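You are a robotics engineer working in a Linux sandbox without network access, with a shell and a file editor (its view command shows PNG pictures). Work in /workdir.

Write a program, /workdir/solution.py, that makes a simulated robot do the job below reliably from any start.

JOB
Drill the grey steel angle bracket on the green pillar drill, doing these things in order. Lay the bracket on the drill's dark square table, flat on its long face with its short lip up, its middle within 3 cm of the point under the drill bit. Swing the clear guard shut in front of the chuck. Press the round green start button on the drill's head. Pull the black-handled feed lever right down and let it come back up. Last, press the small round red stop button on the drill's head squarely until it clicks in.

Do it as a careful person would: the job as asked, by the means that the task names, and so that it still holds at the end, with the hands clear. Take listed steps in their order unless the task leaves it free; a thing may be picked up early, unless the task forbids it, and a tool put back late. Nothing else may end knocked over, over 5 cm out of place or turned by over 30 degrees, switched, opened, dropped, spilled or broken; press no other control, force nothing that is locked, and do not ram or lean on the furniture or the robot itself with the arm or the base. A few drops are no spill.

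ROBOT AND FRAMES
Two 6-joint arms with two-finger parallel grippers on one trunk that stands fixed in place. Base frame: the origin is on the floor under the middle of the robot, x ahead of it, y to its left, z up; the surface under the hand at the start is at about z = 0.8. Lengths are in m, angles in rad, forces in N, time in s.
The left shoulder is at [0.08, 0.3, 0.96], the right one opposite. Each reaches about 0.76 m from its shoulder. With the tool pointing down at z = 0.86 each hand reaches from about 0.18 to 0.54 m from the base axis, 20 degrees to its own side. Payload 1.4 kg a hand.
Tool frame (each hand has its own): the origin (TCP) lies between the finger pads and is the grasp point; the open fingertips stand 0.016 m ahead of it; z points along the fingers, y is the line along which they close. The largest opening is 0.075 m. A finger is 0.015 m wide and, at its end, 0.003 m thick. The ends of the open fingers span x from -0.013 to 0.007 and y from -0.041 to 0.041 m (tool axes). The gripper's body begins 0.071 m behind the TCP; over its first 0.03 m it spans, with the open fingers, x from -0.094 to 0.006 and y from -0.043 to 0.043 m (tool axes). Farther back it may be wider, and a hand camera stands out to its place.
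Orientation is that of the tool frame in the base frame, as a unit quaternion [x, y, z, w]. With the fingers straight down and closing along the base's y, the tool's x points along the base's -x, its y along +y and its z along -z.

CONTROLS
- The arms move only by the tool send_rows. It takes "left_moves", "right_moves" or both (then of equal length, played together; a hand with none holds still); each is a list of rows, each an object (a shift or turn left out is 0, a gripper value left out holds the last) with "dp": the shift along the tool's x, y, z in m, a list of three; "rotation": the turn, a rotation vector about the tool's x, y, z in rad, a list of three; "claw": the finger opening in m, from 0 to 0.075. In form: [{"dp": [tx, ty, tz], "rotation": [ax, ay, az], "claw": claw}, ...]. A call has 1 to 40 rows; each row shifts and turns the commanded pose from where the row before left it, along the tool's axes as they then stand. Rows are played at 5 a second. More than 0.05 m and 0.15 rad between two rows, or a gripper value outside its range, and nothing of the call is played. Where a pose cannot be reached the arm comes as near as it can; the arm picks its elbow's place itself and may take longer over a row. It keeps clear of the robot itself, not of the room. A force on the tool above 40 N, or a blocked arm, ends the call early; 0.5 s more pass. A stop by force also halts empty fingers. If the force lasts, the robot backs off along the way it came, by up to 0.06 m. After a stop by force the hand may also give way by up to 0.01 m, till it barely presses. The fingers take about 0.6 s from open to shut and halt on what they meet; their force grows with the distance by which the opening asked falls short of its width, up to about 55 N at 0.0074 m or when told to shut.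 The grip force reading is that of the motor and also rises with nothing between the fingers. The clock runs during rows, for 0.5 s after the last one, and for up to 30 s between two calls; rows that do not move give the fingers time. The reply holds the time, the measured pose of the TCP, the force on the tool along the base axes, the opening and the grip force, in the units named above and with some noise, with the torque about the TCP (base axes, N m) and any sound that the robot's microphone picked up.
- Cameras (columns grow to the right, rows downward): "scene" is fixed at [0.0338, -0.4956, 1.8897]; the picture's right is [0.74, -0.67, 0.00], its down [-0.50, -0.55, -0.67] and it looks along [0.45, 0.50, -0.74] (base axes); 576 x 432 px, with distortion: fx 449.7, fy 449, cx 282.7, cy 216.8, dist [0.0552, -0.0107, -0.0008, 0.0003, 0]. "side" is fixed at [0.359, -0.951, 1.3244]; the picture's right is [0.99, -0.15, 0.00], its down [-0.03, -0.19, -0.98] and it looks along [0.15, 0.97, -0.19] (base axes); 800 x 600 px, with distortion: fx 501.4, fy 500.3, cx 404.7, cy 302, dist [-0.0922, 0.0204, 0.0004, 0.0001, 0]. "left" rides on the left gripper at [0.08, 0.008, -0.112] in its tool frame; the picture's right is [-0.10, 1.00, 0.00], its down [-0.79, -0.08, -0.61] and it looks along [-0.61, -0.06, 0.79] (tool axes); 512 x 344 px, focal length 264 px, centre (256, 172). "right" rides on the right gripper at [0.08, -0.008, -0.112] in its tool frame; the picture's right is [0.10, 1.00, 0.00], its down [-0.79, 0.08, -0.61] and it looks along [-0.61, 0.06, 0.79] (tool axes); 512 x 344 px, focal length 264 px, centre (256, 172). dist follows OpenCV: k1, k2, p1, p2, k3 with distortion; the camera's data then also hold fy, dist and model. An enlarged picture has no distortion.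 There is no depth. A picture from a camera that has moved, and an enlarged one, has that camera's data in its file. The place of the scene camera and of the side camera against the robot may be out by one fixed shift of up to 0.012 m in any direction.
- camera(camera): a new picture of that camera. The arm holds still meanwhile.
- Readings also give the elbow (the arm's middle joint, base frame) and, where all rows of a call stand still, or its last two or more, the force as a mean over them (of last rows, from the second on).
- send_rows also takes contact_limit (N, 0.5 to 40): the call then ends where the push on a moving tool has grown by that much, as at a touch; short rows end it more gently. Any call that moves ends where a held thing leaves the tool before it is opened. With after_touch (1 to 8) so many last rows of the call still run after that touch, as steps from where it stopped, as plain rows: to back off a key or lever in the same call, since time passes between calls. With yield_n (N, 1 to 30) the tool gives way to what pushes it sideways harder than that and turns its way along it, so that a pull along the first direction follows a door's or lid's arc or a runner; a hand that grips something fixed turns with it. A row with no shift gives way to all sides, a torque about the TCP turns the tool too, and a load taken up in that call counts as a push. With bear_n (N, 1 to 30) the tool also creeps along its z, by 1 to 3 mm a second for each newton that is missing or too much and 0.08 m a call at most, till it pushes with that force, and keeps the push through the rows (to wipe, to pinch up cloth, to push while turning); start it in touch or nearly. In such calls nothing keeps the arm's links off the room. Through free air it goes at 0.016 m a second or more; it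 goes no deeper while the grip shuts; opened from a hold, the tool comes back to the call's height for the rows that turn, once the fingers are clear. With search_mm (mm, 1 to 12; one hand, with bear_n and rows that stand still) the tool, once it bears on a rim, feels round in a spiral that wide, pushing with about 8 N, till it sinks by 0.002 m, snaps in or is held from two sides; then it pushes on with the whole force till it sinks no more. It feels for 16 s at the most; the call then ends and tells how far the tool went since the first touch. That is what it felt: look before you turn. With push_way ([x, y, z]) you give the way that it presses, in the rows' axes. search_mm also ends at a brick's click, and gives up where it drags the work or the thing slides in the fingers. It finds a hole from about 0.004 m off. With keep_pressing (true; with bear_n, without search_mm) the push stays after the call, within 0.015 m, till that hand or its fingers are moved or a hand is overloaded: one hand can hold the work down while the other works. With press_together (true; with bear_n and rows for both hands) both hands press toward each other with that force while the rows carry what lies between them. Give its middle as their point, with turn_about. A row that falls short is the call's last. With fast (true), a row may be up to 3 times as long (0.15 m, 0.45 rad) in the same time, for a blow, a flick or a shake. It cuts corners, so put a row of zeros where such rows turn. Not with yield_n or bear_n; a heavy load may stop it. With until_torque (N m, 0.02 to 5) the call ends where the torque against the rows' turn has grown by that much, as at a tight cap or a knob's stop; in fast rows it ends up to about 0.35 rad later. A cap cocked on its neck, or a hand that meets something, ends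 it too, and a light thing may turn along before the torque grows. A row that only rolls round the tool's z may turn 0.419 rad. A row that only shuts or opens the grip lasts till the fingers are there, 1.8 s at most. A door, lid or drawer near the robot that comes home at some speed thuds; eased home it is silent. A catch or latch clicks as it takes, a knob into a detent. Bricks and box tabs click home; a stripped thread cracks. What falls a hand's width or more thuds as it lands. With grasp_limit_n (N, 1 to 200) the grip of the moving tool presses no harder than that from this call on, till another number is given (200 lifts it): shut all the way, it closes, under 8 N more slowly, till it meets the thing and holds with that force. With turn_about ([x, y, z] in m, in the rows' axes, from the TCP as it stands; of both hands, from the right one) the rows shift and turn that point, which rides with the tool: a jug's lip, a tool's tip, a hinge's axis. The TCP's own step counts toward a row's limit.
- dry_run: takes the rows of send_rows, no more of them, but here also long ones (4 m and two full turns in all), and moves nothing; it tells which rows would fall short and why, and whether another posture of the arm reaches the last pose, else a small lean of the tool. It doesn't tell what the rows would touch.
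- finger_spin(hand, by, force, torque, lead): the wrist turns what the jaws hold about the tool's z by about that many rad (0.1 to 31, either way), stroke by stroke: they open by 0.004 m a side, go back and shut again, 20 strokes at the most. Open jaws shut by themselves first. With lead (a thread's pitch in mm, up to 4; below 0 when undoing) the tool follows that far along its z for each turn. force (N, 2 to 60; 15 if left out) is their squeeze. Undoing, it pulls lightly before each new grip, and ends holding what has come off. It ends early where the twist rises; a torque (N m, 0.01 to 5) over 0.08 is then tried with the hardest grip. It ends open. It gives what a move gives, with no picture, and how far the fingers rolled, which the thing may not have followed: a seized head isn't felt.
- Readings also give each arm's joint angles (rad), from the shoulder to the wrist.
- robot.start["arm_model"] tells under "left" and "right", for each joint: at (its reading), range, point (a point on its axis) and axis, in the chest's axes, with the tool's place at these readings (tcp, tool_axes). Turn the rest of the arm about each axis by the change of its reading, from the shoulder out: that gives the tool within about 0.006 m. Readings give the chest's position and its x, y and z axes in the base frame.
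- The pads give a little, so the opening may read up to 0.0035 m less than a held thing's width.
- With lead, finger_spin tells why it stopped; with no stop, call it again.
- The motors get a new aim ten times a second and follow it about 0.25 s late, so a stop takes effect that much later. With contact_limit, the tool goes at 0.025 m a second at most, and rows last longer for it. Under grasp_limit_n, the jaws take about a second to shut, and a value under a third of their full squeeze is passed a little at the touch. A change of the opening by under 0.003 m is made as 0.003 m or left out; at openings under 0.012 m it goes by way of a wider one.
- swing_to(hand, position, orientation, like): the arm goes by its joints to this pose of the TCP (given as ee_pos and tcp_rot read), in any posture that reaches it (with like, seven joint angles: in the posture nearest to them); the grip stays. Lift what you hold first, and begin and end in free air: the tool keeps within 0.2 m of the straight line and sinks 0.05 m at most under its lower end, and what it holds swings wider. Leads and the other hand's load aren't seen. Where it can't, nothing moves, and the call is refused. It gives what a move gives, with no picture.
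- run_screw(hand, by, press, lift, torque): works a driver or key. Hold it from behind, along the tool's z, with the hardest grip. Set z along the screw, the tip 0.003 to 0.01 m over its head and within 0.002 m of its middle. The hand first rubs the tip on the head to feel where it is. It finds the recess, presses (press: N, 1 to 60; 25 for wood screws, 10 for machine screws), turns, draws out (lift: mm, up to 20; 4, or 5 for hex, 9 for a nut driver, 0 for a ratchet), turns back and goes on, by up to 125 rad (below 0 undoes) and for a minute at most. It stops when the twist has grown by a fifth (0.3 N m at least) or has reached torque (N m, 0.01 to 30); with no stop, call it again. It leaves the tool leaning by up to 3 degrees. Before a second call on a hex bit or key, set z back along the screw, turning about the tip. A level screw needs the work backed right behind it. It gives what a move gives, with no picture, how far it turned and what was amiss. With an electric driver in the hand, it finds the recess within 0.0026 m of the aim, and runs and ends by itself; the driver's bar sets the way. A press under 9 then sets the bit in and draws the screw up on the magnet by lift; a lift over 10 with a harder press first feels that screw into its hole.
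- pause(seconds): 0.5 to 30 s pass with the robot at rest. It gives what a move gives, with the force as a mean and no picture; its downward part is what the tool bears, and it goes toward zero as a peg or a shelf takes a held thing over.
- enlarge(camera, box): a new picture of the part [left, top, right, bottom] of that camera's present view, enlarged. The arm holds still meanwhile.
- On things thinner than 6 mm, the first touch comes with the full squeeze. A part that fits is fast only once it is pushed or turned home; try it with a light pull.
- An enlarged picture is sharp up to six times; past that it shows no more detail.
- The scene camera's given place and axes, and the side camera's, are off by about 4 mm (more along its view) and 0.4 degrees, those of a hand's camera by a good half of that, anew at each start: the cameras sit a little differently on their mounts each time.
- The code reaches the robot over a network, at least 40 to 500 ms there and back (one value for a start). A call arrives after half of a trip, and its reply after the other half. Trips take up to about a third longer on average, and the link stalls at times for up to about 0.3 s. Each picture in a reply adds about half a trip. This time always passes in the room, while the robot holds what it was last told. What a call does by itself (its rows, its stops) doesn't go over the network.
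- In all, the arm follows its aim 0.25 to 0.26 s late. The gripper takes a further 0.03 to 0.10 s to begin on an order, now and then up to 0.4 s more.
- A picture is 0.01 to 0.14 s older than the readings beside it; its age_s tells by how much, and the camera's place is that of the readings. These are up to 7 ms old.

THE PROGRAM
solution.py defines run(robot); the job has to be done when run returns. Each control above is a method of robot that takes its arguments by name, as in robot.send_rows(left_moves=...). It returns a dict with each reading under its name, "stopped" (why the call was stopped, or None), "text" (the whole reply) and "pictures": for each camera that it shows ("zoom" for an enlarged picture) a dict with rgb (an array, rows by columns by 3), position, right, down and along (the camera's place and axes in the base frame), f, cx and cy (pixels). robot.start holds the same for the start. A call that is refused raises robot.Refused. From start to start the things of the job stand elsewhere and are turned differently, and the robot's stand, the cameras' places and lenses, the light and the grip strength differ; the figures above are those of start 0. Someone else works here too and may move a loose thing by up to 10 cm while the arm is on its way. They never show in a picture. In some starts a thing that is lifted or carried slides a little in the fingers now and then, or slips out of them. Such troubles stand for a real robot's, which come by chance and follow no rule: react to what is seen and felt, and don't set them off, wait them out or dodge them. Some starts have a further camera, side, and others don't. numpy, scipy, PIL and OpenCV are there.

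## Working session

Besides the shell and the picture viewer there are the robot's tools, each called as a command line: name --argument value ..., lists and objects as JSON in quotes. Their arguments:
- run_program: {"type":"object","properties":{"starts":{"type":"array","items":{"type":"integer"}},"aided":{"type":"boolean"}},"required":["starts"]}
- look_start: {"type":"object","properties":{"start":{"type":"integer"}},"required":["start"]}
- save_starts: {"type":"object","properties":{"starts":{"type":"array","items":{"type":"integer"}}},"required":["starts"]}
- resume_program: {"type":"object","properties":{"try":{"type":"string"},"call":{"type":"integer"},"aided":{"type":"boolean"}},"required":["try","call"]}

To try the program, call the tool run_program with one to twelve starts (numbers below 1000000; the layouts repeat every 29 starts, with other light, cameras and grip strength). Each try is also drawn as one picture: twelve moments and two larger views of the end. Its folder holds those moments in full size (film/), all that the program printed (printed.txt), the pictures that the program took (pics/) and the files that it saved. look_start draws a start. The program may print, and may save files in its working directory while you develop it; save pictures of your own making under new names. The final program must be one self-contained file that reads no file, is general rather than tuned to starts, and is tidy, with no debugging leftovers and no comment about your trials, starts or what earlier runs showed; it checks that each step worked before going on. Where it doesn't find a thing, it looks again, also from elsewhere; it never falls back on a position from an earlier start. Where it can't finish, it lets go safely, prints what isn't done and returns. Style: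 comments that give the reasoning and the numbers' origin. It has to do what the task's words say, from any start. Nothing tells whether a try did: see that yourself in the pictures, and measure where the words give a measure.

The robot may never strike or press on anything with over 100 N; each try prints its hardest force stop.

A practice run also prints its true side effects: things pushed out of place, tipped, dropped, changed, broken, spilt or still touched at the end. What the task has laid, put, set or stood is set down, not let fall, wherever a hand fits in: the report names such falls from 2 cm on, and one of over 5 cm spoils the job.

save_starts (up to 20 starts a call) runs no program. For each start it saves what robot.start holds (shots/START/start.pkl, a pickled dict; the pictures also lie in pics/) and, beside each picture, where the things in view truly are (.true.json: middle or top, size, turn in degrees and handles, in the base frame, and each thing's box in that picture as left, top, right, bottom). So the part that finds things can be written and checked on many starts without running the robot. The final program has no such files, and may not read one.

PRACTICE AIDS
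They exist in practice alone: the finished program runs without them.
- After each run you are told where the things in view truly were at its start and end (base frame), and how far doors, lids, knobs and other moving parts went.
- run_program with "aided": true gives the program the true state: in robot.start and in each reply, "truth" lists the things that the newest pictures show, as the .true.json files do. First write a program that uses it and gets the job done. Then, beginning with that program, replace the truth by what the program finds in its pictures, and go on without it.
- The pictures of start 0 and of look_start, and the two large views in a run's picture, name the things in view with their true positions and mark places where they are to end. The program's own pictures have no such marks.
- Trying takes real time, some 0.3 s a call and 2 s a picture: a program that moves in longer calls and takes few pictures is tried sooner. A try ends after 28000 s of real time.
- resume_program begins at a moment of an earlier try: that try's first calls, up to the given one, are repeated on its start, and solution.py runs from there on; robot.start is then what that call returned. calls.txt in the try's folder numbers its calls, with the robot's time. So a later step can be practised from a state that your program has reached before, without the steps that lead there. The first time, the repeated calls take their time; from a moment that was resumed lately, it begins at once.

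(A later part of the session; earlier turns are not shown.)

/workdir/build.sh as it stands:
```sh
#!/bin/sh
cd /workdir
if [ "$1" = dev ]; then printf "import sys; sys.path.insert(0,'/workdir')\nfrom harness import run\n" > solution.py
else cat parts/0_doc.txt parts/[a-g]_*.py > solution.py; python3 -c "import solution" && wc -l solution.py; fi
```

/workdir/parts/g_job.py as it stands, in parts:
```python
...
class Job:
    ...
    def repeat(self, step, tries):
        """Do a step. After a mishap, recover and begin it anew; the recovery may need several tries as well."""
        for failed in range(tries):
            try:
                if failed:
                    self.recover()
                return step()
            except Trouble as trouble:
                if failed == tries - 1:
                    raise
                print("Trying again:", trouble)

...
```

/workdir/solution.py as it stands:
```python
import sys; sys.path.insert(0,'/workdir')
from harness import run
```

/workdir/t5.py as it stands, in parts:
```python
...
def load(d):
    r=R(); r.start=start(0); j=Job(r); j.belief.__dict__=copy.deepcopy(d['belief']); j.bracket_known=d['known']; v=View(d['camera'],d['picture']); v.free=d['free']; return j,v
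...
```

```bash
cd /workdir && head -3 runs/053_start51006/calls.txt && grep -n -i "stop" runs/053_start51006/calls.txt | head; wc -l runs/053_start51006/calls.txt; sed -n 100,150p runs/053_start51006/calls.txt | cut -c1-200; cat shots/0/pics/000_scene.true.json 2>/dev/null | python3 -c "
import json,sys
for t in json.load(sys.stdin): print(t)" | cut -c1-330
```

```text
1 6.1 s send_rows
2 9.5 s send_rows
3 10.4 s swing_to
228 runs/053_start51006/calls.txt
100 169.2 s send_rows
101 170.7 s send_rows
102 172.1 s send_rows
103 173.9 s send_rows
104 175.6 s send_rows
105 175.7 s camera
106 177.2 s send_rows
107 178.8 s send_rows
108 178.9 s camera
109 181.3 s send_rows
110 181.4 s camera
111 183.1 s send_rows
112 184.4 s send_rows
113 185.6 s send_rows
114 186.9 s send_rows
115 188.1 s send_rows
116 189.4 s send_rows
117 190.6 s send_rows
118 191.7 s send_rows
119 192.7 s send_rows
120 193.7 s send_rows
121 198.2 s send_rows
122 199.2 s send_rows
123 200.1 s send_rows
124 200.9 s send_rows
125 201.8 s send_rows
126 202.6 s send_rows
127 204.0 s send_rows
128 204.8 s send_rows
129 206.4 s send_rows
130 208.1 s send_rows
131 209.7 s send_rows
132 211.6 s send_rows
133 213.4 s send_rows
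134 215.2 s send_rows
135 217.3 s send_rows
136 219.1 s send_rows
137 221.0 s send_rows
138 222.8 s send_rows
139 224.5 s send_rows
140 226.1 s send_rows
141 227.2 s send_rows
142 228.3 s send_rows
143 229.1 s send_rows
144 230.0 s send_rows
145 230.8 s send_rows
146 231.7 s send_rows
147 232.5 s send_rows
148 233.3 s send_rows
149 234.2 s send_rows
150 235.0 s send_rows
time_s
things
```

```bash
cd /workdir && python3 -c "
import json
d=json.load(open('shots/0/pics/000_scene.true.json'))
for t in d['things']: print(t)" | cut -c1-400; python3 - <<'EOF'
import pickle,glob
best=[]
for f in sorted(glob.glob('/workdir/runs/*/calls.pkl')):
    try: log=pickle.load(open(f,'rb'))
    except Exception as e: continue
    m=[(t['now']) for n,k,o in log for t in (o.get('truth') or []) if t['name']=='drill feed lever']
    if m and max(m)>50:
        B=[t for n,k,o in log for t in (o.get('truth') or []) if t['name']=='engine bracket'][-1]
        D=[t for n,k,o in log for t in (o.get('truth') or []) if t['name']=='drill table'][-1]
        print(f.split('/')[-2],max(m),[round(a-b,4) for a,b in zip(B['centre'],D['top'])],B['yaw'])
EOF
```

```text
{'name': 'engine bracket', 'centre': [0.699, -0.256, 0.815], 'size': [0.09, 0.05, 0.03], 'yaw': 90.0, 'tilt': 0, 'foot_top_z': [0.8, 0.83], 'box': [391, 293, 425, 331]}
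{'name': 'drill table', 'top': [0.65, 0.05, 0.92], 'size': [0.024, 0.024], 'yaw': -90.0}
{'name': 'chuck guard', 'centre': [0.633, 0.167, 1.076], 'handles': [[0.584, 0.199, 1.1]], 'moves': 'turns', 'axis': [0.0, 0.0, -1.0], 'pivot': [0.675, 0.106, 1.1], 'now': 90.0, 'shut_open': [0.0, 100.0], 'box': [255, 149, 307, 196]}
{'name': 'pillar drill start button', 'centre': [0.576, 0.078, 1.25], 'handles': [[0.571, 0.078, 1.25]], 'moves': 'slides', 'axis': [1.0, 0.0, 0.0], 'now': -0.0, 'shut_open': [0.0, 0.004], 'box': [285, 140, 295, 150]}
{'name': 'drill feed lever', 'centre': [0.591, -0.039, 1.305], 'handles': [[0.57, -0.044, 1.327]], 'moves': 'turns', 'axis': [0.0, -1.0, 0.0], 'pivot': [0.67, -0.023, 1.22], 'now': -0.0, 'shut_open': [0.0, 100.0], 'box': [316, 132, 358, 166]}
{'name': 'pillar drill stop button', 'centre': [0.576, 0.022, 1.25], 'handles': [[0.571, 0.022, 1.25]], 'moves': 'slides', 'axis': [1.0, 0.0, 0.0], 'now': -0.0, 'shut_open': [0.0, 0.004], 'box': [303, 152, 312, 162]}
{'name': 'wire wheel start button', 'centre': [0.581, -0.56, 0.86], 'handles': [[0.576, -0.56, 0.86]], 'moves': 'slides', 'axis': [1.0, 0.0, 0.0], 'now': -0.0, 'shut_open': [0.0, 0.004], 'box': [487, 422, 499, 434]}
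{'name': 'hand tools drawer', 'centre': [0.603, -0.15, 0.659], 'handles': [[0.387, -0.15, 0.68]], 'moves': 'slides', 'axis': [-1.0, 0.0, 0.0], 'now': 0.0, 'shut_open': [0.0, 0.359], 'box': [250, 311, 368, 437]}
{'name': 'drill chuck', 'centre': [0.65, 0.05, 1.069], 'moves': 'turns', 'axis': [0.0, 0.0, 1.0], 'pivot': [0.65, 0.05, 1.07], 'now': 0.0, 'shut_open': [0.0, 360.0], 'box': [310, 184, 326, 214]}
{'name': 'pressed parts bin', 'centre': [0.67, 0.62, 0.84], 'size': [0.2, 0.28, 0.08], 'yaw': -90.0, 'tilt': 0, 'foot_top_z': [0.8, 0.88], 'box': [154, 114, 254, 186]}
{'name': 'drill quill', 'centre': [0.65, 0.05, 1.143], 'moves': 'slides', 'axis': [0.0, 0.0, -1.0], 'now': -0.0, 'shut_open': [0.0, 0.08]}
009_start6 80.2 [-0.01, -0.002, 0.015] 92.0
011_start6 80.1 [-0.01, -0.002, 0.015] 92.0
012_start6 56.4 [-0.01, -0.002, 0.015] 92.0
013_start6 80.1 [-0.01, -0.002, 0.015] 92.0
014_start10 80.1 [-0.01, 0.0, 0.015] 92.0
014_start17 80.1 [-0.006, 0.004, 0.015] 92.0
021_start1 80.1 [-0.009, 0.001, 0.015] 93.0
022_start12 83.9 [0.0, 0.0, 0.015] 95.0
022_start22 80.1 [-0.008, 0.002, 0.015] 90.0
022_start24 80.1 [-0.004, -0.002, 0.015] 91.0
025_start87 80.1 [-0.007, -0.001, 0.015] 90.0
028_start0 80.1 [-0.007, -0.001, 0.015] 90.0
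028_start11 80.1 [-0.008, 0.0, 0.015] 89.0
028_start14 80.1 [-0.009, -0.001, 0.015] 90.0
028_start9 80.1 [-0.008, 0.0, 0.015] 90.0
029_start15 80.1 [-0.005, 0.0, 0.015] 91.0
029_start16 80.1 [-0.008, -0.001, 0.015] 90.0
029_start18 80.1 [-0.006, -0.003, 0.015] 90.0
029_start26 80.1 [-0.006, 0.003, 0.015] 90.0
036_start117 80.1 [-0.006, -0.001, 0.015] 91.0
036_start119 80.1 [-0.006, 0.004, 0.015] 90.0
036_start128 80.1 [-0.005, 0.0, 0.015] 90.0
036_start135 80.1 [-0.006, -0.001, 0.015] 90.0
036_start136 80.1 [-0.005, 0.004, 0.015] 90.0
036_start137 80.1 [-0.007, 0.002, 0.015] 90.0
036_start138 80.1 [-0.009, 0.001, 0.015] 90.0
036_start140 80.1 [-0.006, -0.002, 0.015] 90.0
037_start139 80.0 [-0.003, -0.004, 0.015] 90.0
037_start141 80.1 [-0.008, 0.002, 0.015] 90.0
037_start143 80.1 [-0.008, 0.004, 0.015] 90.0
037_start148 80.1 [-0.008, 0.002, 0.015] 90.0
037_start157 80.1 [-0.009, -0.003, 0.015] 90.0
037_start167 80.1 [-0.008, 0.0, 0.015] 90.0
038_start57 100.0 [0.112, -0.17, -0.105] 90.0
047_start2923 80.1 [-0.005, -0.003, 0.015] 90.0
047_start2924 80.1 [-0.003, 0.0, 0.015] 90.0
049_start2900 80.1 [-0.008, 0.0, 0.015] 90.0
049_start2901 80.1 [-0.006, -0.002, 0.015] 90.0
049_start2902 80.1 [-0.008, 0.002, 0.015] 89.0
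049_start2903 80.1 [-0.008, 0.003, 0.015] 90.0
049_start2905 80.1 [-0.008, 0.002, 0.015] 90.0
049_start2907 80.1 [-0.005, -0.002, 0.015] 89.0
049_start2952 80.1 [-0.004, 0.001, 0.015] -90.0
049_start2981 80.1 [-0.005, -0.003, 0.015] 90.0
049_start3010 80.1 [-0.004, -0.001, 0.015] 91.0
049_start3011 80.1 [-0.004, 0.0, 0.015] 91.0
049_start3012 80.1 [-0.008, 0.001, 0.015] 91.0
049_start3013 80.1 [-0.006, 0.003, 0.015] 90.0
050_start2952 80.1 [-0.008, 0.003, 0.015] 91.0
052_start271853 80.1 [-0.006, 0.004, 0.015] 91.0
052_start34414 80.1 [-0.007, 0.006, 0.015] 91.0
052_start379951 80.1 [-0.007, 0.0, 0.015] 90.0
052_start657159 80.1 [-0.006, -0.001, 0.015] 89.0
052_start684499 80.1 [-0.007, -0.001, 0.015] 90.0
052_start727985 83.9 [0.0, 0.0, 0.015] 95.0
052_start779839 80.1 [-0.008, 0.001, 0.015] 89.0
052_start781820 80.1 [-0.01, 0.003, 0.015] 90.0
052_start817651 80.1 [-0.008, 0.001, 0.015] 90.0
052_start837820 80.1 [-0.008, 0.0, 0.015] 90.0
052_start885168 80.1 [-0.01, 0.001, 0.015] 90.0
052_start886388 80.1 [-0.007, 0.003, 0.015] 90.0
057_start115 80.0 [-0.007, 0.0, 0.015] 90.0
057_start2903 80.1 [-0.007, 0.003, 0.015] 91.0
057_start51004 80.1 [-0.006, 0.0, 0.015] 90.0
057_start51010 80.0 [-0.008, -0.002, 0.015] 90.0
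057_start86 80.0 [-0.009, -0.002, 0.015] 89.0
058_start115 80.0 [-0.009, -0.001, 0.015] 90.0
058_start144 80.0 [-0.008, -0.002, 0.015] 89.0
058_start173 80.0 [-0.009, 0.0, 0.015] 90.0
058_start202 80.0 [-0.009, -0.003, 0.015] 89.0
```

```bash
cd /workdir && for r in runs/0[3-5]*; do if grep -q "again\|Giving" $r/printed.txt 2>/dev/null; then echo "$(basename $r): $(grep "again\|Giving" $r/printed.txt | sed 's/Trying again: //' | tr '\n' '|' | cut -c1-230)"; fi; done
```

```text
030_start57: something is in the way of the right hand|the bracket lies where no hand can take or push it|the bracket lies where no hand can take or push it|the bracket lies where no hand can take or push it|the bracket lies where no hand can 
030_start86: the bracket lies where no hand can take or push it|the bracket lies where no hand can take or push it|the bracket lies where no hand can take or push it|the bracket lies where no hand can take or push it|the bracket lies where no 
031_start28: the right hand was stopped: stopped in row 3 (right hand): the force on the tool passed its limit at 40 N (the readings are from after the stop); the commanded pose is now the measured one|Giving up: the bracket could not be broug
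031_start57: Giving up: the bracket could not be brought under the bit|
032_start28: something is in the way of the right hand|the push did not shift the bracket|the right hand was stopped: stopped in row 5 (right hand): the force on the tool passed its limit at 40 N (the readings are from after the stop); the com
032_start86: something is in the way of the right hand|the push did not shift the bracket|the push did not shift the bracket|the push did not shift the bracket|the push did not shift the bracket|the push did not shift the bracket|the push did 
036_start117: the bracket seems to have been moved|no free way for the left hand|
036_start128: the right hand was stopped: stopped in row 3 (right hand): the force on the tool passed its limit at 40 N (the readings are from after the stop); the commanded pose is now the measured one|
036_start138: the right hand was stopped: stopped in row 4 (right hand): the force on the tool passed its limit at 40 N (the readings are from after the stop); the commanded pose is now the measured one|the right hand was stopped: stopped in ro
037_start139: the bracket is gone|the bracket seems to have been moved|the right hand was stopped: stopped in row 5 (right hand): the held thing left the tool; the commanded pose is now the measured one|
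037_start148: the bracket seems to have been moved|
040_start175: the bracket seems to have been moved|
040_start181: the right hand was stopped: stopped in row 5 (right hand): the held thing left the tool; the commanded pose is now the measured one|
044_start2908: the bracket is gone|the bracket is gone|the bracket is gone|the bracket is gone|the bracket is gone|the bracket is gone|the bracket is gone|the bracket is gone|Giving up: the bracket is gone|
044_start2910: the left hand was stopped: stopped in row 9 (left hand): the held thing left the tool; the commanded pose is now the measured one|
044_start2911: the bracket seems to have been moved|
046_start2923: something is in the way of the left hand|Giving up: something is in the way of the left hand|
049_start2952: the push did not shift the bracket|the push did not shift the bracket|the push did not shift the bracket|the push did not shift the bracket|
049_start3011: the bracket seems to have been moved|
052_start727985: the right hand was stopped: stopped in row 5 (right hand): the held thing left the tool; the commanded pose is now the measured one|the lever did not come right down|
053_start51000: the fingers missed the lip|
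053_start51005: the fingers missed the lip|
053_start51006: the lever did not come right down|
053_start51010: the bracket lies where no hand can take or push it|the bracket lies where no hand can take or push it|the bracket lies where no hand can take or push it|the bracket lies where no hand can take or push it|the bracket lies where no 
054_start86: something is in the way of the right hand|
056_start28: the bracket seems to have been moved|
057_start115: the bracket did not slide|the bracket did not slide|the bracket did not slide|the bracket lies where no hand can take or slide it|
058_start173: the bracket did not slide|
```

```bash
cd /workdir && cat parts/c_view.py parts/d_kin.py parts/e_belief.py
```

```text
# ---------------------------------------------------------------- pictures

def camera_pose(picture):
    axes = np.column_stack([picture[key] for key in ("right", "down", "along")])
    return frame(picture["position"], Rotation.from_matrix(axes).as_matrix())


def contrast(step):
    """Size of a step in log colour. A change of hue counts threefold, as shadows make none."""
    return np.sqrt(step.mean(-1) ** 2 + 9 * step.var(-1))


def is_grey(colours):
    """Bench and drill are green by 0.4 and more in log colour; a camera's cast stays under 0.25."""
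    red, green, blue = colours.T
    return (np.abs(green - red) < .25) & (np.abs(blue - red) < .4)


class View:
    """One picture. Its methods take points in the camera's own axes."""

    def __init__(self, camera, picture):
        self.camera, self.pose = camera, camera_pose(picture)
        self.focal = picture["f"]
        self.centre = np.array([picture["cx"], picture["cy"]]) - .5
        self.rgb = np.asarray(picture["rgb"])
        if picture.get("dist") is not None:
            wanted = np.array([[self.focal, 0, picture["cx"]], [0, self.focal, picture["cy"]], [0, 0, 1]])
            lens = wanted.copy()
            lens[1, 1] = picture["fy"]
            self.rgb = cv2.undistort(self.rgb, lens, np.array(picture["dist"]), None, wanted)
        # In logarithms brightness and colour cast drop out of every difference;
        # the 15 keeps the grain of dark parts from growing.
        self.log = cv2.GaussianBlur(np.log(self.rgb.astype(np.float32) + 15), (0, 0), .8)
        self.free = np.zeros(self.rgb.shape[:2], np.uint8)
        self.free[6:-6, 6:-6] = 1
        self.maps = {}

    def pixels(self, points):
        return self.focal * points[..., :2] / np.maximum(points[..., 2:], .01) + self.centre

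    def cells(self, points):
        """Row and column of each point; those outside fall on the border, which is not free."""
        spots = np.clip(np.round(self.pixels(points)), 0, np.subtract(self.free.shape[::-1], 1)).astype(int)
        return spots[..., 1], spots[..., 0]

    def shows(self, points):
        return self.free[self.cells(points)] > 0

    def colours(self, points):
        return self.log[self.cells(points)]

    def block(self, points):
        """Leave out the part of the picture that a convex body with these corners covers."""
        hull = cv2.convexHull(np.round(self.pixels(points)).astype(np.int32))
        cv2.fillConvexPoly(self.free, hull, 0)
        cv2.polylines(self.free, [hull], True, 0, 7)

    def normals(self, points, directions):
        along = self.pixels(points + 1e-3 * directions) - self.pixels(points)
        return along[:, ::-1] * (1, -1) / (length(along)[:, None] + 1e-12)

    def edge_maps(self, reach):
        """For eight directions, how clear an edge (0 to 1) lies within reach pixels of each place."""
        if not self.maps:
            across, down = cv2.Sobel(self.log, -1, 1, 0) / 8, cv2.Sobel(self.log, -1, 0, 1) / 8
            maps = np.array([contrast(across * np.cos(a) + down * np.sin(a)) for a in np.arange(8) * np.pi / 8])
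            top = maps.max(0) + 1e-6
            self.maps[0] = (np.minimum(top / .1, 1) * (maps / top) ** 4 * self.free).astype(np.float32)
        if reach not in self.maps:
            self.maps[reach] = np.array([cv2.dilate(m, np.ones((2 * reach + 1,) * 2)) for m in self.maps[0]])
        return self.maps[reach]

    def scores(self, points, directions, tries, reach):
        """Mean edge clearness under each of several slightly different placings of the points."""
        normals = self.normals(points, directions)
        bins = np.round(np.arctan2(normals[:, 1], normals[:, 0]) * 8 / np.pi).astype(int) % 8
        return self.edge_maps(reach)[(bins, *self.cells(tries))].mean(1)

    def match(self, points, directions, reach):
        """Look across each edge point, up to reach pixels; give the edge found and its weight."""
        spots, normals = self.pixels(points), self.normals(points, directions)
        offsets = np.arange(-reach - 1, reach + 1.01, .5)
        line = spots[:, None] + offsets[:, None] * normals[:, None]
        profile = 0
        for aside in (-1, 0, 1):
            grid = (line + aside * (normals[:, ::-1] * (1, -1))[:, None]).astype(np.float32)
            profile = profile + cv2.remap(self.log, grid, None, cv2.INTER_LINEAR, None, cv2.BORDER_REPLICATE) / 3
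        steps = contrast(profile[:, 2:] - profile[:, :-2])
        before, here, after, offsets = steps[:, :-2], steps[:, 1:-1], steps[:, 2:], offsets[2:-2]
        # Of several clear edges (0.15 and over) the nearest is the likeliest; 0.015 is mere grain.
        merit = np.minimum(here, .15) * np.exp(-.5 * (offsets / (.6 * reach)) ** 2) * (here >= before) * (here >= after)
        best = np.arange(len(points)), merit.argmax(1)
        bend = np.minimum(before[best] - 2 * here[best] + after[best], -1e-9)
        found = offsets[best[1]] + np.clip(.25 * (before[best] - after[best]) / bend, -.5, .5)
        return spots + found[:, None] * normals, normals, np.minimum(here[best] / .1, 1) * (merit[best] > .015)

    def misses(self, points, targets, normals):
        """Pixels from each point to its edge, and how they change with a twist of the points."""
        slope = np.column_stack([normals, -(normals * points[:, :2]).sum(1) / points[:, 2]])
        slope *= self.focal / points[:, 2:]
        return ((targets - self.pixels(points)) * normals).sum(1), np.hstack([np.cross(points, slope), slope])


# ---------------------------------------------------------------- the arms' build

# From robot.start["arm_model"]: six joints, each as its offset from the one before and its axis.
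SHOULDER = {"left": np.array([.06, .3, .96]), "right": np.array([.06, -.3, .96])}
CHAIN = [((0, 0, 0), Z), ((.02, 0, 0), Y), ((0, 0, .264), Y), ((-.06, 0, .245), Y), ((0, 0, .074), -X), ((0, 0, 0), Z)]
WRIST_TO_TOOL = frame((.044, 0, .1663))
UPPER_ARM, FOREARM, ELBOW_STRAIGHT = .264, .2523, .2402
# The elbow is kept 0.25 rad short of straight, where the arm no longer follows a pose well.
LOWEST = np.array([-2, -1.2, ELBOW_STRAIGHT + .25, -1.53, -1.53, -2.05])
HIGHEST = np.array([2, 1.9, 2.9, 1.53, 1.53, 2.05])
# N m per rad, from the sag under known loads.
STIFFNESS = np.array([80, 80, 80, 10, 10, 10.])


def links(hand, joints):
    """The frames of the six joints and of the tool."""
    poses = [frame(SHOULDER[hand])]
    for (offset, axis), angle in zip(CHAIN, joints):
        poses.append(poses[-1] @ frame(offset, turn(axis * angle)))
    return poses[1:] + [poses[-1] @ WRIST_TO_TOOL]


def forward(hand, joints):
    return links(hand, joints)[-1]


def joints_for(hand, pose):
    """The joints that give a pose; out of reach, the elbow comes out straight."""
    wrist = (pose @ inverse(WRIST_TO_TOOL))[:3, 3] - SHOULDER[hand]
    heading = np.arctan2(wrist[1], wrist[0])
    axes = turn(-Z * heading) @ pose[:3, :3]
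    tilt = (np.arctan2(axes[0, 2], axes[2, 2]) + np.pi / 2) % (2 * np.pi) - np.pi / 2
    out = np.hypot(*wrist[:2]) - .02 - .074 * np.sin(tilt)
    up = wrist[2] - .074 * np.cos(tilt)
    bend = np.arccos(np.clip((out ** 2 + up ** 2 - UPPER_ARM ** 2 - FOREARM ** 2) / (2 * UPPER_ARM * FOREARM), -1, 1))
    shoulder = np.arctan2(out, up) - np.arctan2(FOREARM * np.sin(bend), UPPER_ARM + FOREARM * np.cos(bend))
    elbow = bend + ELBOW_STRAIGHT
    return np.array([heading, shoulder, elbow, tilt - shoulder - elbow,
                     np.arcsin(np.clip(axes[1, 2], -1, 1)), np.arctan2(axes[1, 0], axes[1, 1])])


def jacobian(hand, joints):
    """Rows: the tool's shift and turn (base axes). Columns: the joints."""
    *poses, tool = links(hand, joints)
    axes = np.array([pose[:3, :3] @ axis for pose, (_, axis) in zip(poses, CHAIN)])
    return np.hstack([np.cross(axes, tool[:3, 3] - np.array(poses)[:, :3, 3]), axes]).T


def room(joints):
    """Radians left to the nearest joint limit."""
    return min((joints - LOWEST).min(), (HIGHEST - joints).min())


def within_reach(joints):
    """Where the elbow would be too straight, shoulder and wrist go along with it, which keeps the height."""
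    return np.clip(joints + max(LOWEST[2] - joints[2], 0) * np.array([0, -.49, 1, -.51, 0, 0]), LOWEST, HIGHEST)


def read_pose(reply, hand):
    return frame(reply[hand + "_ee_pos"], Rotation.from_quat(reply[hand + "_tcp_rot"]).as_matrix())


# ---------------------------------------------------------------- where things are

class Belief:
    """One Kalman filter for the drill, the bracket and the errors of cameras and arms.

    The readings are off by degrees, so the drill itself is the measuring gauge: each picture
    that shows it tells where the camera, and with it the hand, truly is.
    All poses that this class gives are in the drill's frame.
    """

    DRILL, BRACKET = np.s_[0:4], np.s_[4:10]
    MOUNT = {"scene": np.s_[10:16], "side": np.s_[16:22], "right": np.s_[22:28], "left": np.s_[28:34]}
    OFFSETS = {"right": np.s_[34:40], "left": np.s_[40:46]}
    SHIFT = {"right": np.s_[46:49], "left": np.s_[49:52]}

    def __init__(self, start):
        self.state, self.doubt = np.zeros(52), np.zeros((52, 52))
        self.joints, self.mounts = {}, {}
        self.anchor, self.holder = np.eye(4), None
        # The search for the drill begins ahead of the robot, on a bench at the given z = 0.8.
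        self.state[self.DRILL] = .65, 0, .8 - BENCH_Z, 0
        # The spreads are those that the robot's description gives for its cameras and joints. As the fingertips
        # are off by degrees but only by millimetres, a shift of the arm has to make up for its wrist's error.
        for camera in ("scene", "side"):
            self.forget(self.MOUNT[camera], [.006] * 3 + [.006, .006, .008])
        for hand in HANDS:
            self.forget(self.MOUNT[hand], [.004] * 3 + [.0018, .0018, .003])
            self.forget(self.OFFSETS[hand], [.009] * 3 + [.04] * 3)
            self.forget(self.SHIFT[hand], [.011, .005, .003])
            self.joints[hand] = joints_for(hand, read_pose(start, hand))
            self.mounts[hand] = inverse(read_pose(start, hand)) @ camera_pose(start["pictures"][hand])

    def forget(self, part, spreads):
        self.doubt[part, :] = self.doubt[:, part] = 0
        self.loosen(part, spreads)

    def loosen(self, part, spreads):
        self.doubt[part, part] += np.diag(np.square(spreads))

    def note(self, hand, pose):
        """Take in a pose reading. The errors wander by about 0.3 degrees and 2 mm per rad of motion."""
        joints = joints_for(hand, pose)
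        travel = np.sqrt(length(joints - self.joints[hand]))
        self.loosen(self.OFFSETS[hand], travel * np.array([.002] * 3 + [.005] * 3))
        self.loosen(self.SHIFT[hand], [travel * .001] * 3)
        self.joints[hand] = joints

    def drill(self):
        """The drill's frame in the robot's."""
        return frame(self.state[:3], turn(Z * self.state[3]))

    def base(self, hand):
        return inverse(self.drill()) @ frame(self.state[self.SHIFT[hand]])

    def links(self, hand, joints):
        return self.base(hand) @ np.array(links(hand, joints + self.state[self.OFFSETS[hand]]))

    def tool(self, hand):
        return self.links(hand, self.joints[hand])[-1]

    def joints_for(self, hand, pose):
        """What the joints read when the tool truly has this pose."""
        return joints_for(hand, inverse(self.base(hand)) @ pose) - self.state[self.OFFSETS[hand]]

    def eye(self, view):
        if view.camera in HANDS:
            given = self.tool(view.camera) @ self.mounts[view.camera]
        else:
            given = inverse(self.drill()) @ view.pose
        return given @ nudge(self.state[self.MOUNT[view.camera]])

    def bracket(self):
        carrier = self.tool(self.holder) if self.holder else np.eye(4)
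        return carrier @ self.anchor @ nudge(self.state[self.BRACKET])

    def put_drill(self, pose):
        moved = self.drill() @ pose
        self.state[self.DRILL] = *moved[:3, 3], np.radians(yaw_of(moved))
        self.forget(self.DRILL, [.02, .02, .006, .06])

    def put_bracket(self, pose, spread):
        """The bracket lies flat about there; it may be turned by 0.1 rad for each cm of spread."""
        self.holder, self.anchor = None, pose
        self.state[self.BRACKET] = 0
        self.forget(self.BRACKET, [.004, .004, 10 * spread, spread, spread, .0015])

    def take_bracket(self, hand):
        self.anchor = inverse(self.tool(hand)) @ self.bracket()
        self.holder = hand
        self.state[self.BRACKET] = 0
        self.forget(self.BRACKET, [.04] * 3 + [.004] * 3)

    def scan(self, view, shape, places, half, step):
        """Slide the shape over a level grid round each place; give the best poses, best first."""
        to_camera = inverse(self.eye(view))
        ticks = np.arange(-half, half + 1e-6, step)
        grid = np.array(list(itertools.product(ticks, ticks, [0])))
        found = []
        for place in places:
            pose = to_camera @ place
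            points, directions = shape.edges(inverse(pose)[:3, 3], 8 / view.focal)
            points, directions = apply(pose, points), directions @ pose[:3, :3].T
            reach = int(np.clip(.6 * step * view.focal / length(pose[:3, 3]), 1, 4))
            scores = view.scores(points, directions, points + (grid @ to_camera[:3, :3].T)[:, None], reach)
            found.append((scores.max(), shifted(place, grid[scores.argmax()])))
        return [pose for _, pose in sorted(found, key=lambda item: -item[0])]

    def fit(self, view, shape, where, loose=False):
        """Update by the edges of a shape that stands at where(self); give the share of them found."""
        def seen():
            return inverse(self.eye(view)) @ where(self)

        def edges(pose):
            eye = inverse(pose)[:3, 3]
            points, directions = shape.edges(eye, 5 / view.focal)
            keep = view.shows(apply(pose, points))
            if shape is BRACKET:
                keep &= ~DRILL.hides(apply(where(self), points) + .001 * Z, apply(where(self), eye))
            return points[keep], directions[keep] @ pose[:3, :3].T

        first, before = seen(), self.state
        slopes = []
        for step in np.eye(len(before)) * 1e-5:
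            self.state = before + step
            slopes.append(twist_of(seen() @ inverse(first)) / 1e-5)
        self.state, slopes = before, np.transpose(slopes)
        spread = slopes @ self.doubt @ slopes.T
        points, directions = edges(first)
        if len(points) < 25:
            return 0
        twist = likeliest_twist(view, apply(first, points), directions, spread)
        if loose:
            # Where a loose thing was expected is only a start for the search; it says nothing about the arm.
            self.loosen(self.BRACKET, [0, 0, .3, .05, .05, 0])
            spread = slopes @ self.doubt @ slopes.T
        for reach in (5, 4, 3, 2, 2):
            pose = nudge(twist) @ first
            points, directions = edges(pose)
            if len(points) < 25:
                return 0
            targets, normals, clearness = view.match(apply(pose, points), directions, reach)
            for _ in range(4):
                misses, rates = view.misses(apply(nudge(twist) @ first, points), targets, normals)
                # Neighbours on an edge err together, so each point counts as if good to 2 pixels only.
                weights = clearness / (1 + (3 * misses / reach) ** 2) / 4
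                left = np.linalg.inv(rates.T @ (weights[:, None] * rates) + np.linalg.inv(spread))
                twist = twist + left @ (rates.T @ (weights * misses) - np.linalg.solve(spread, twist))
        gain = self.doubt @ slopes.T @ np.linalg.inv(spread)
        for _ in range(3):
            self.state = self.state + gain @ twist_of(nudge(twist) @ first @ inverse(seen()))
        self.doubt = self.doubt - gain @ (spread - left) @ gain.T
        found = (np.abs(misses) < 1.2) & (clearness > .2)
        if shape is BRACKET:
            # Between its own faces an edge may not show at all, so only the outline is a must.
            return found[found | shape.on_outline(points, directions @ pose[:3, :3], inverse(pose)[:3, 3])].mean()
        return found.mean()


def likeliest_twist(view, points, directions, spread):
    """Search the whole of a twist's spread in ever finer draws, since edges draw in only from near."""
    draws = np.random.default_rng(0)
    root = np.linalg.cholesky((spread + spread.T) / 2)
    few = slice(None, None, 1 + len(points) // 200)
    points, directions = points[few], directions[few]
    best = np.zeros((1, 6))
    for width, count, reach in ((1.3, 6000, 2), (.45, 2500, 1), (.15, 1500, 1)):
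        tries = np.vstack([best, draws.choice(best, count) + width * draws.standard_normal((count, 6))])
        twists = tries @ root.T
        moved = points @ Rotation.from_rotvec(-twists[:, :3]).as_matrix() + twists[:, None, 3:]
        merit = view.scores(points, directions, moved, reach) - .003 * (tries ** 2).sum(1)
        best = tries[np.argsort(-merit)[:25]]
    return root @ best[0]
```

```bash
cd /workdir && ./build.sh && cp solution.py keep/v9.py && python3 -m pyflakes solution.py; awk 'length>120' solution.py | wc -l
```

```text
1652 solution.py
0
python3.13: No module named pyflakes
```

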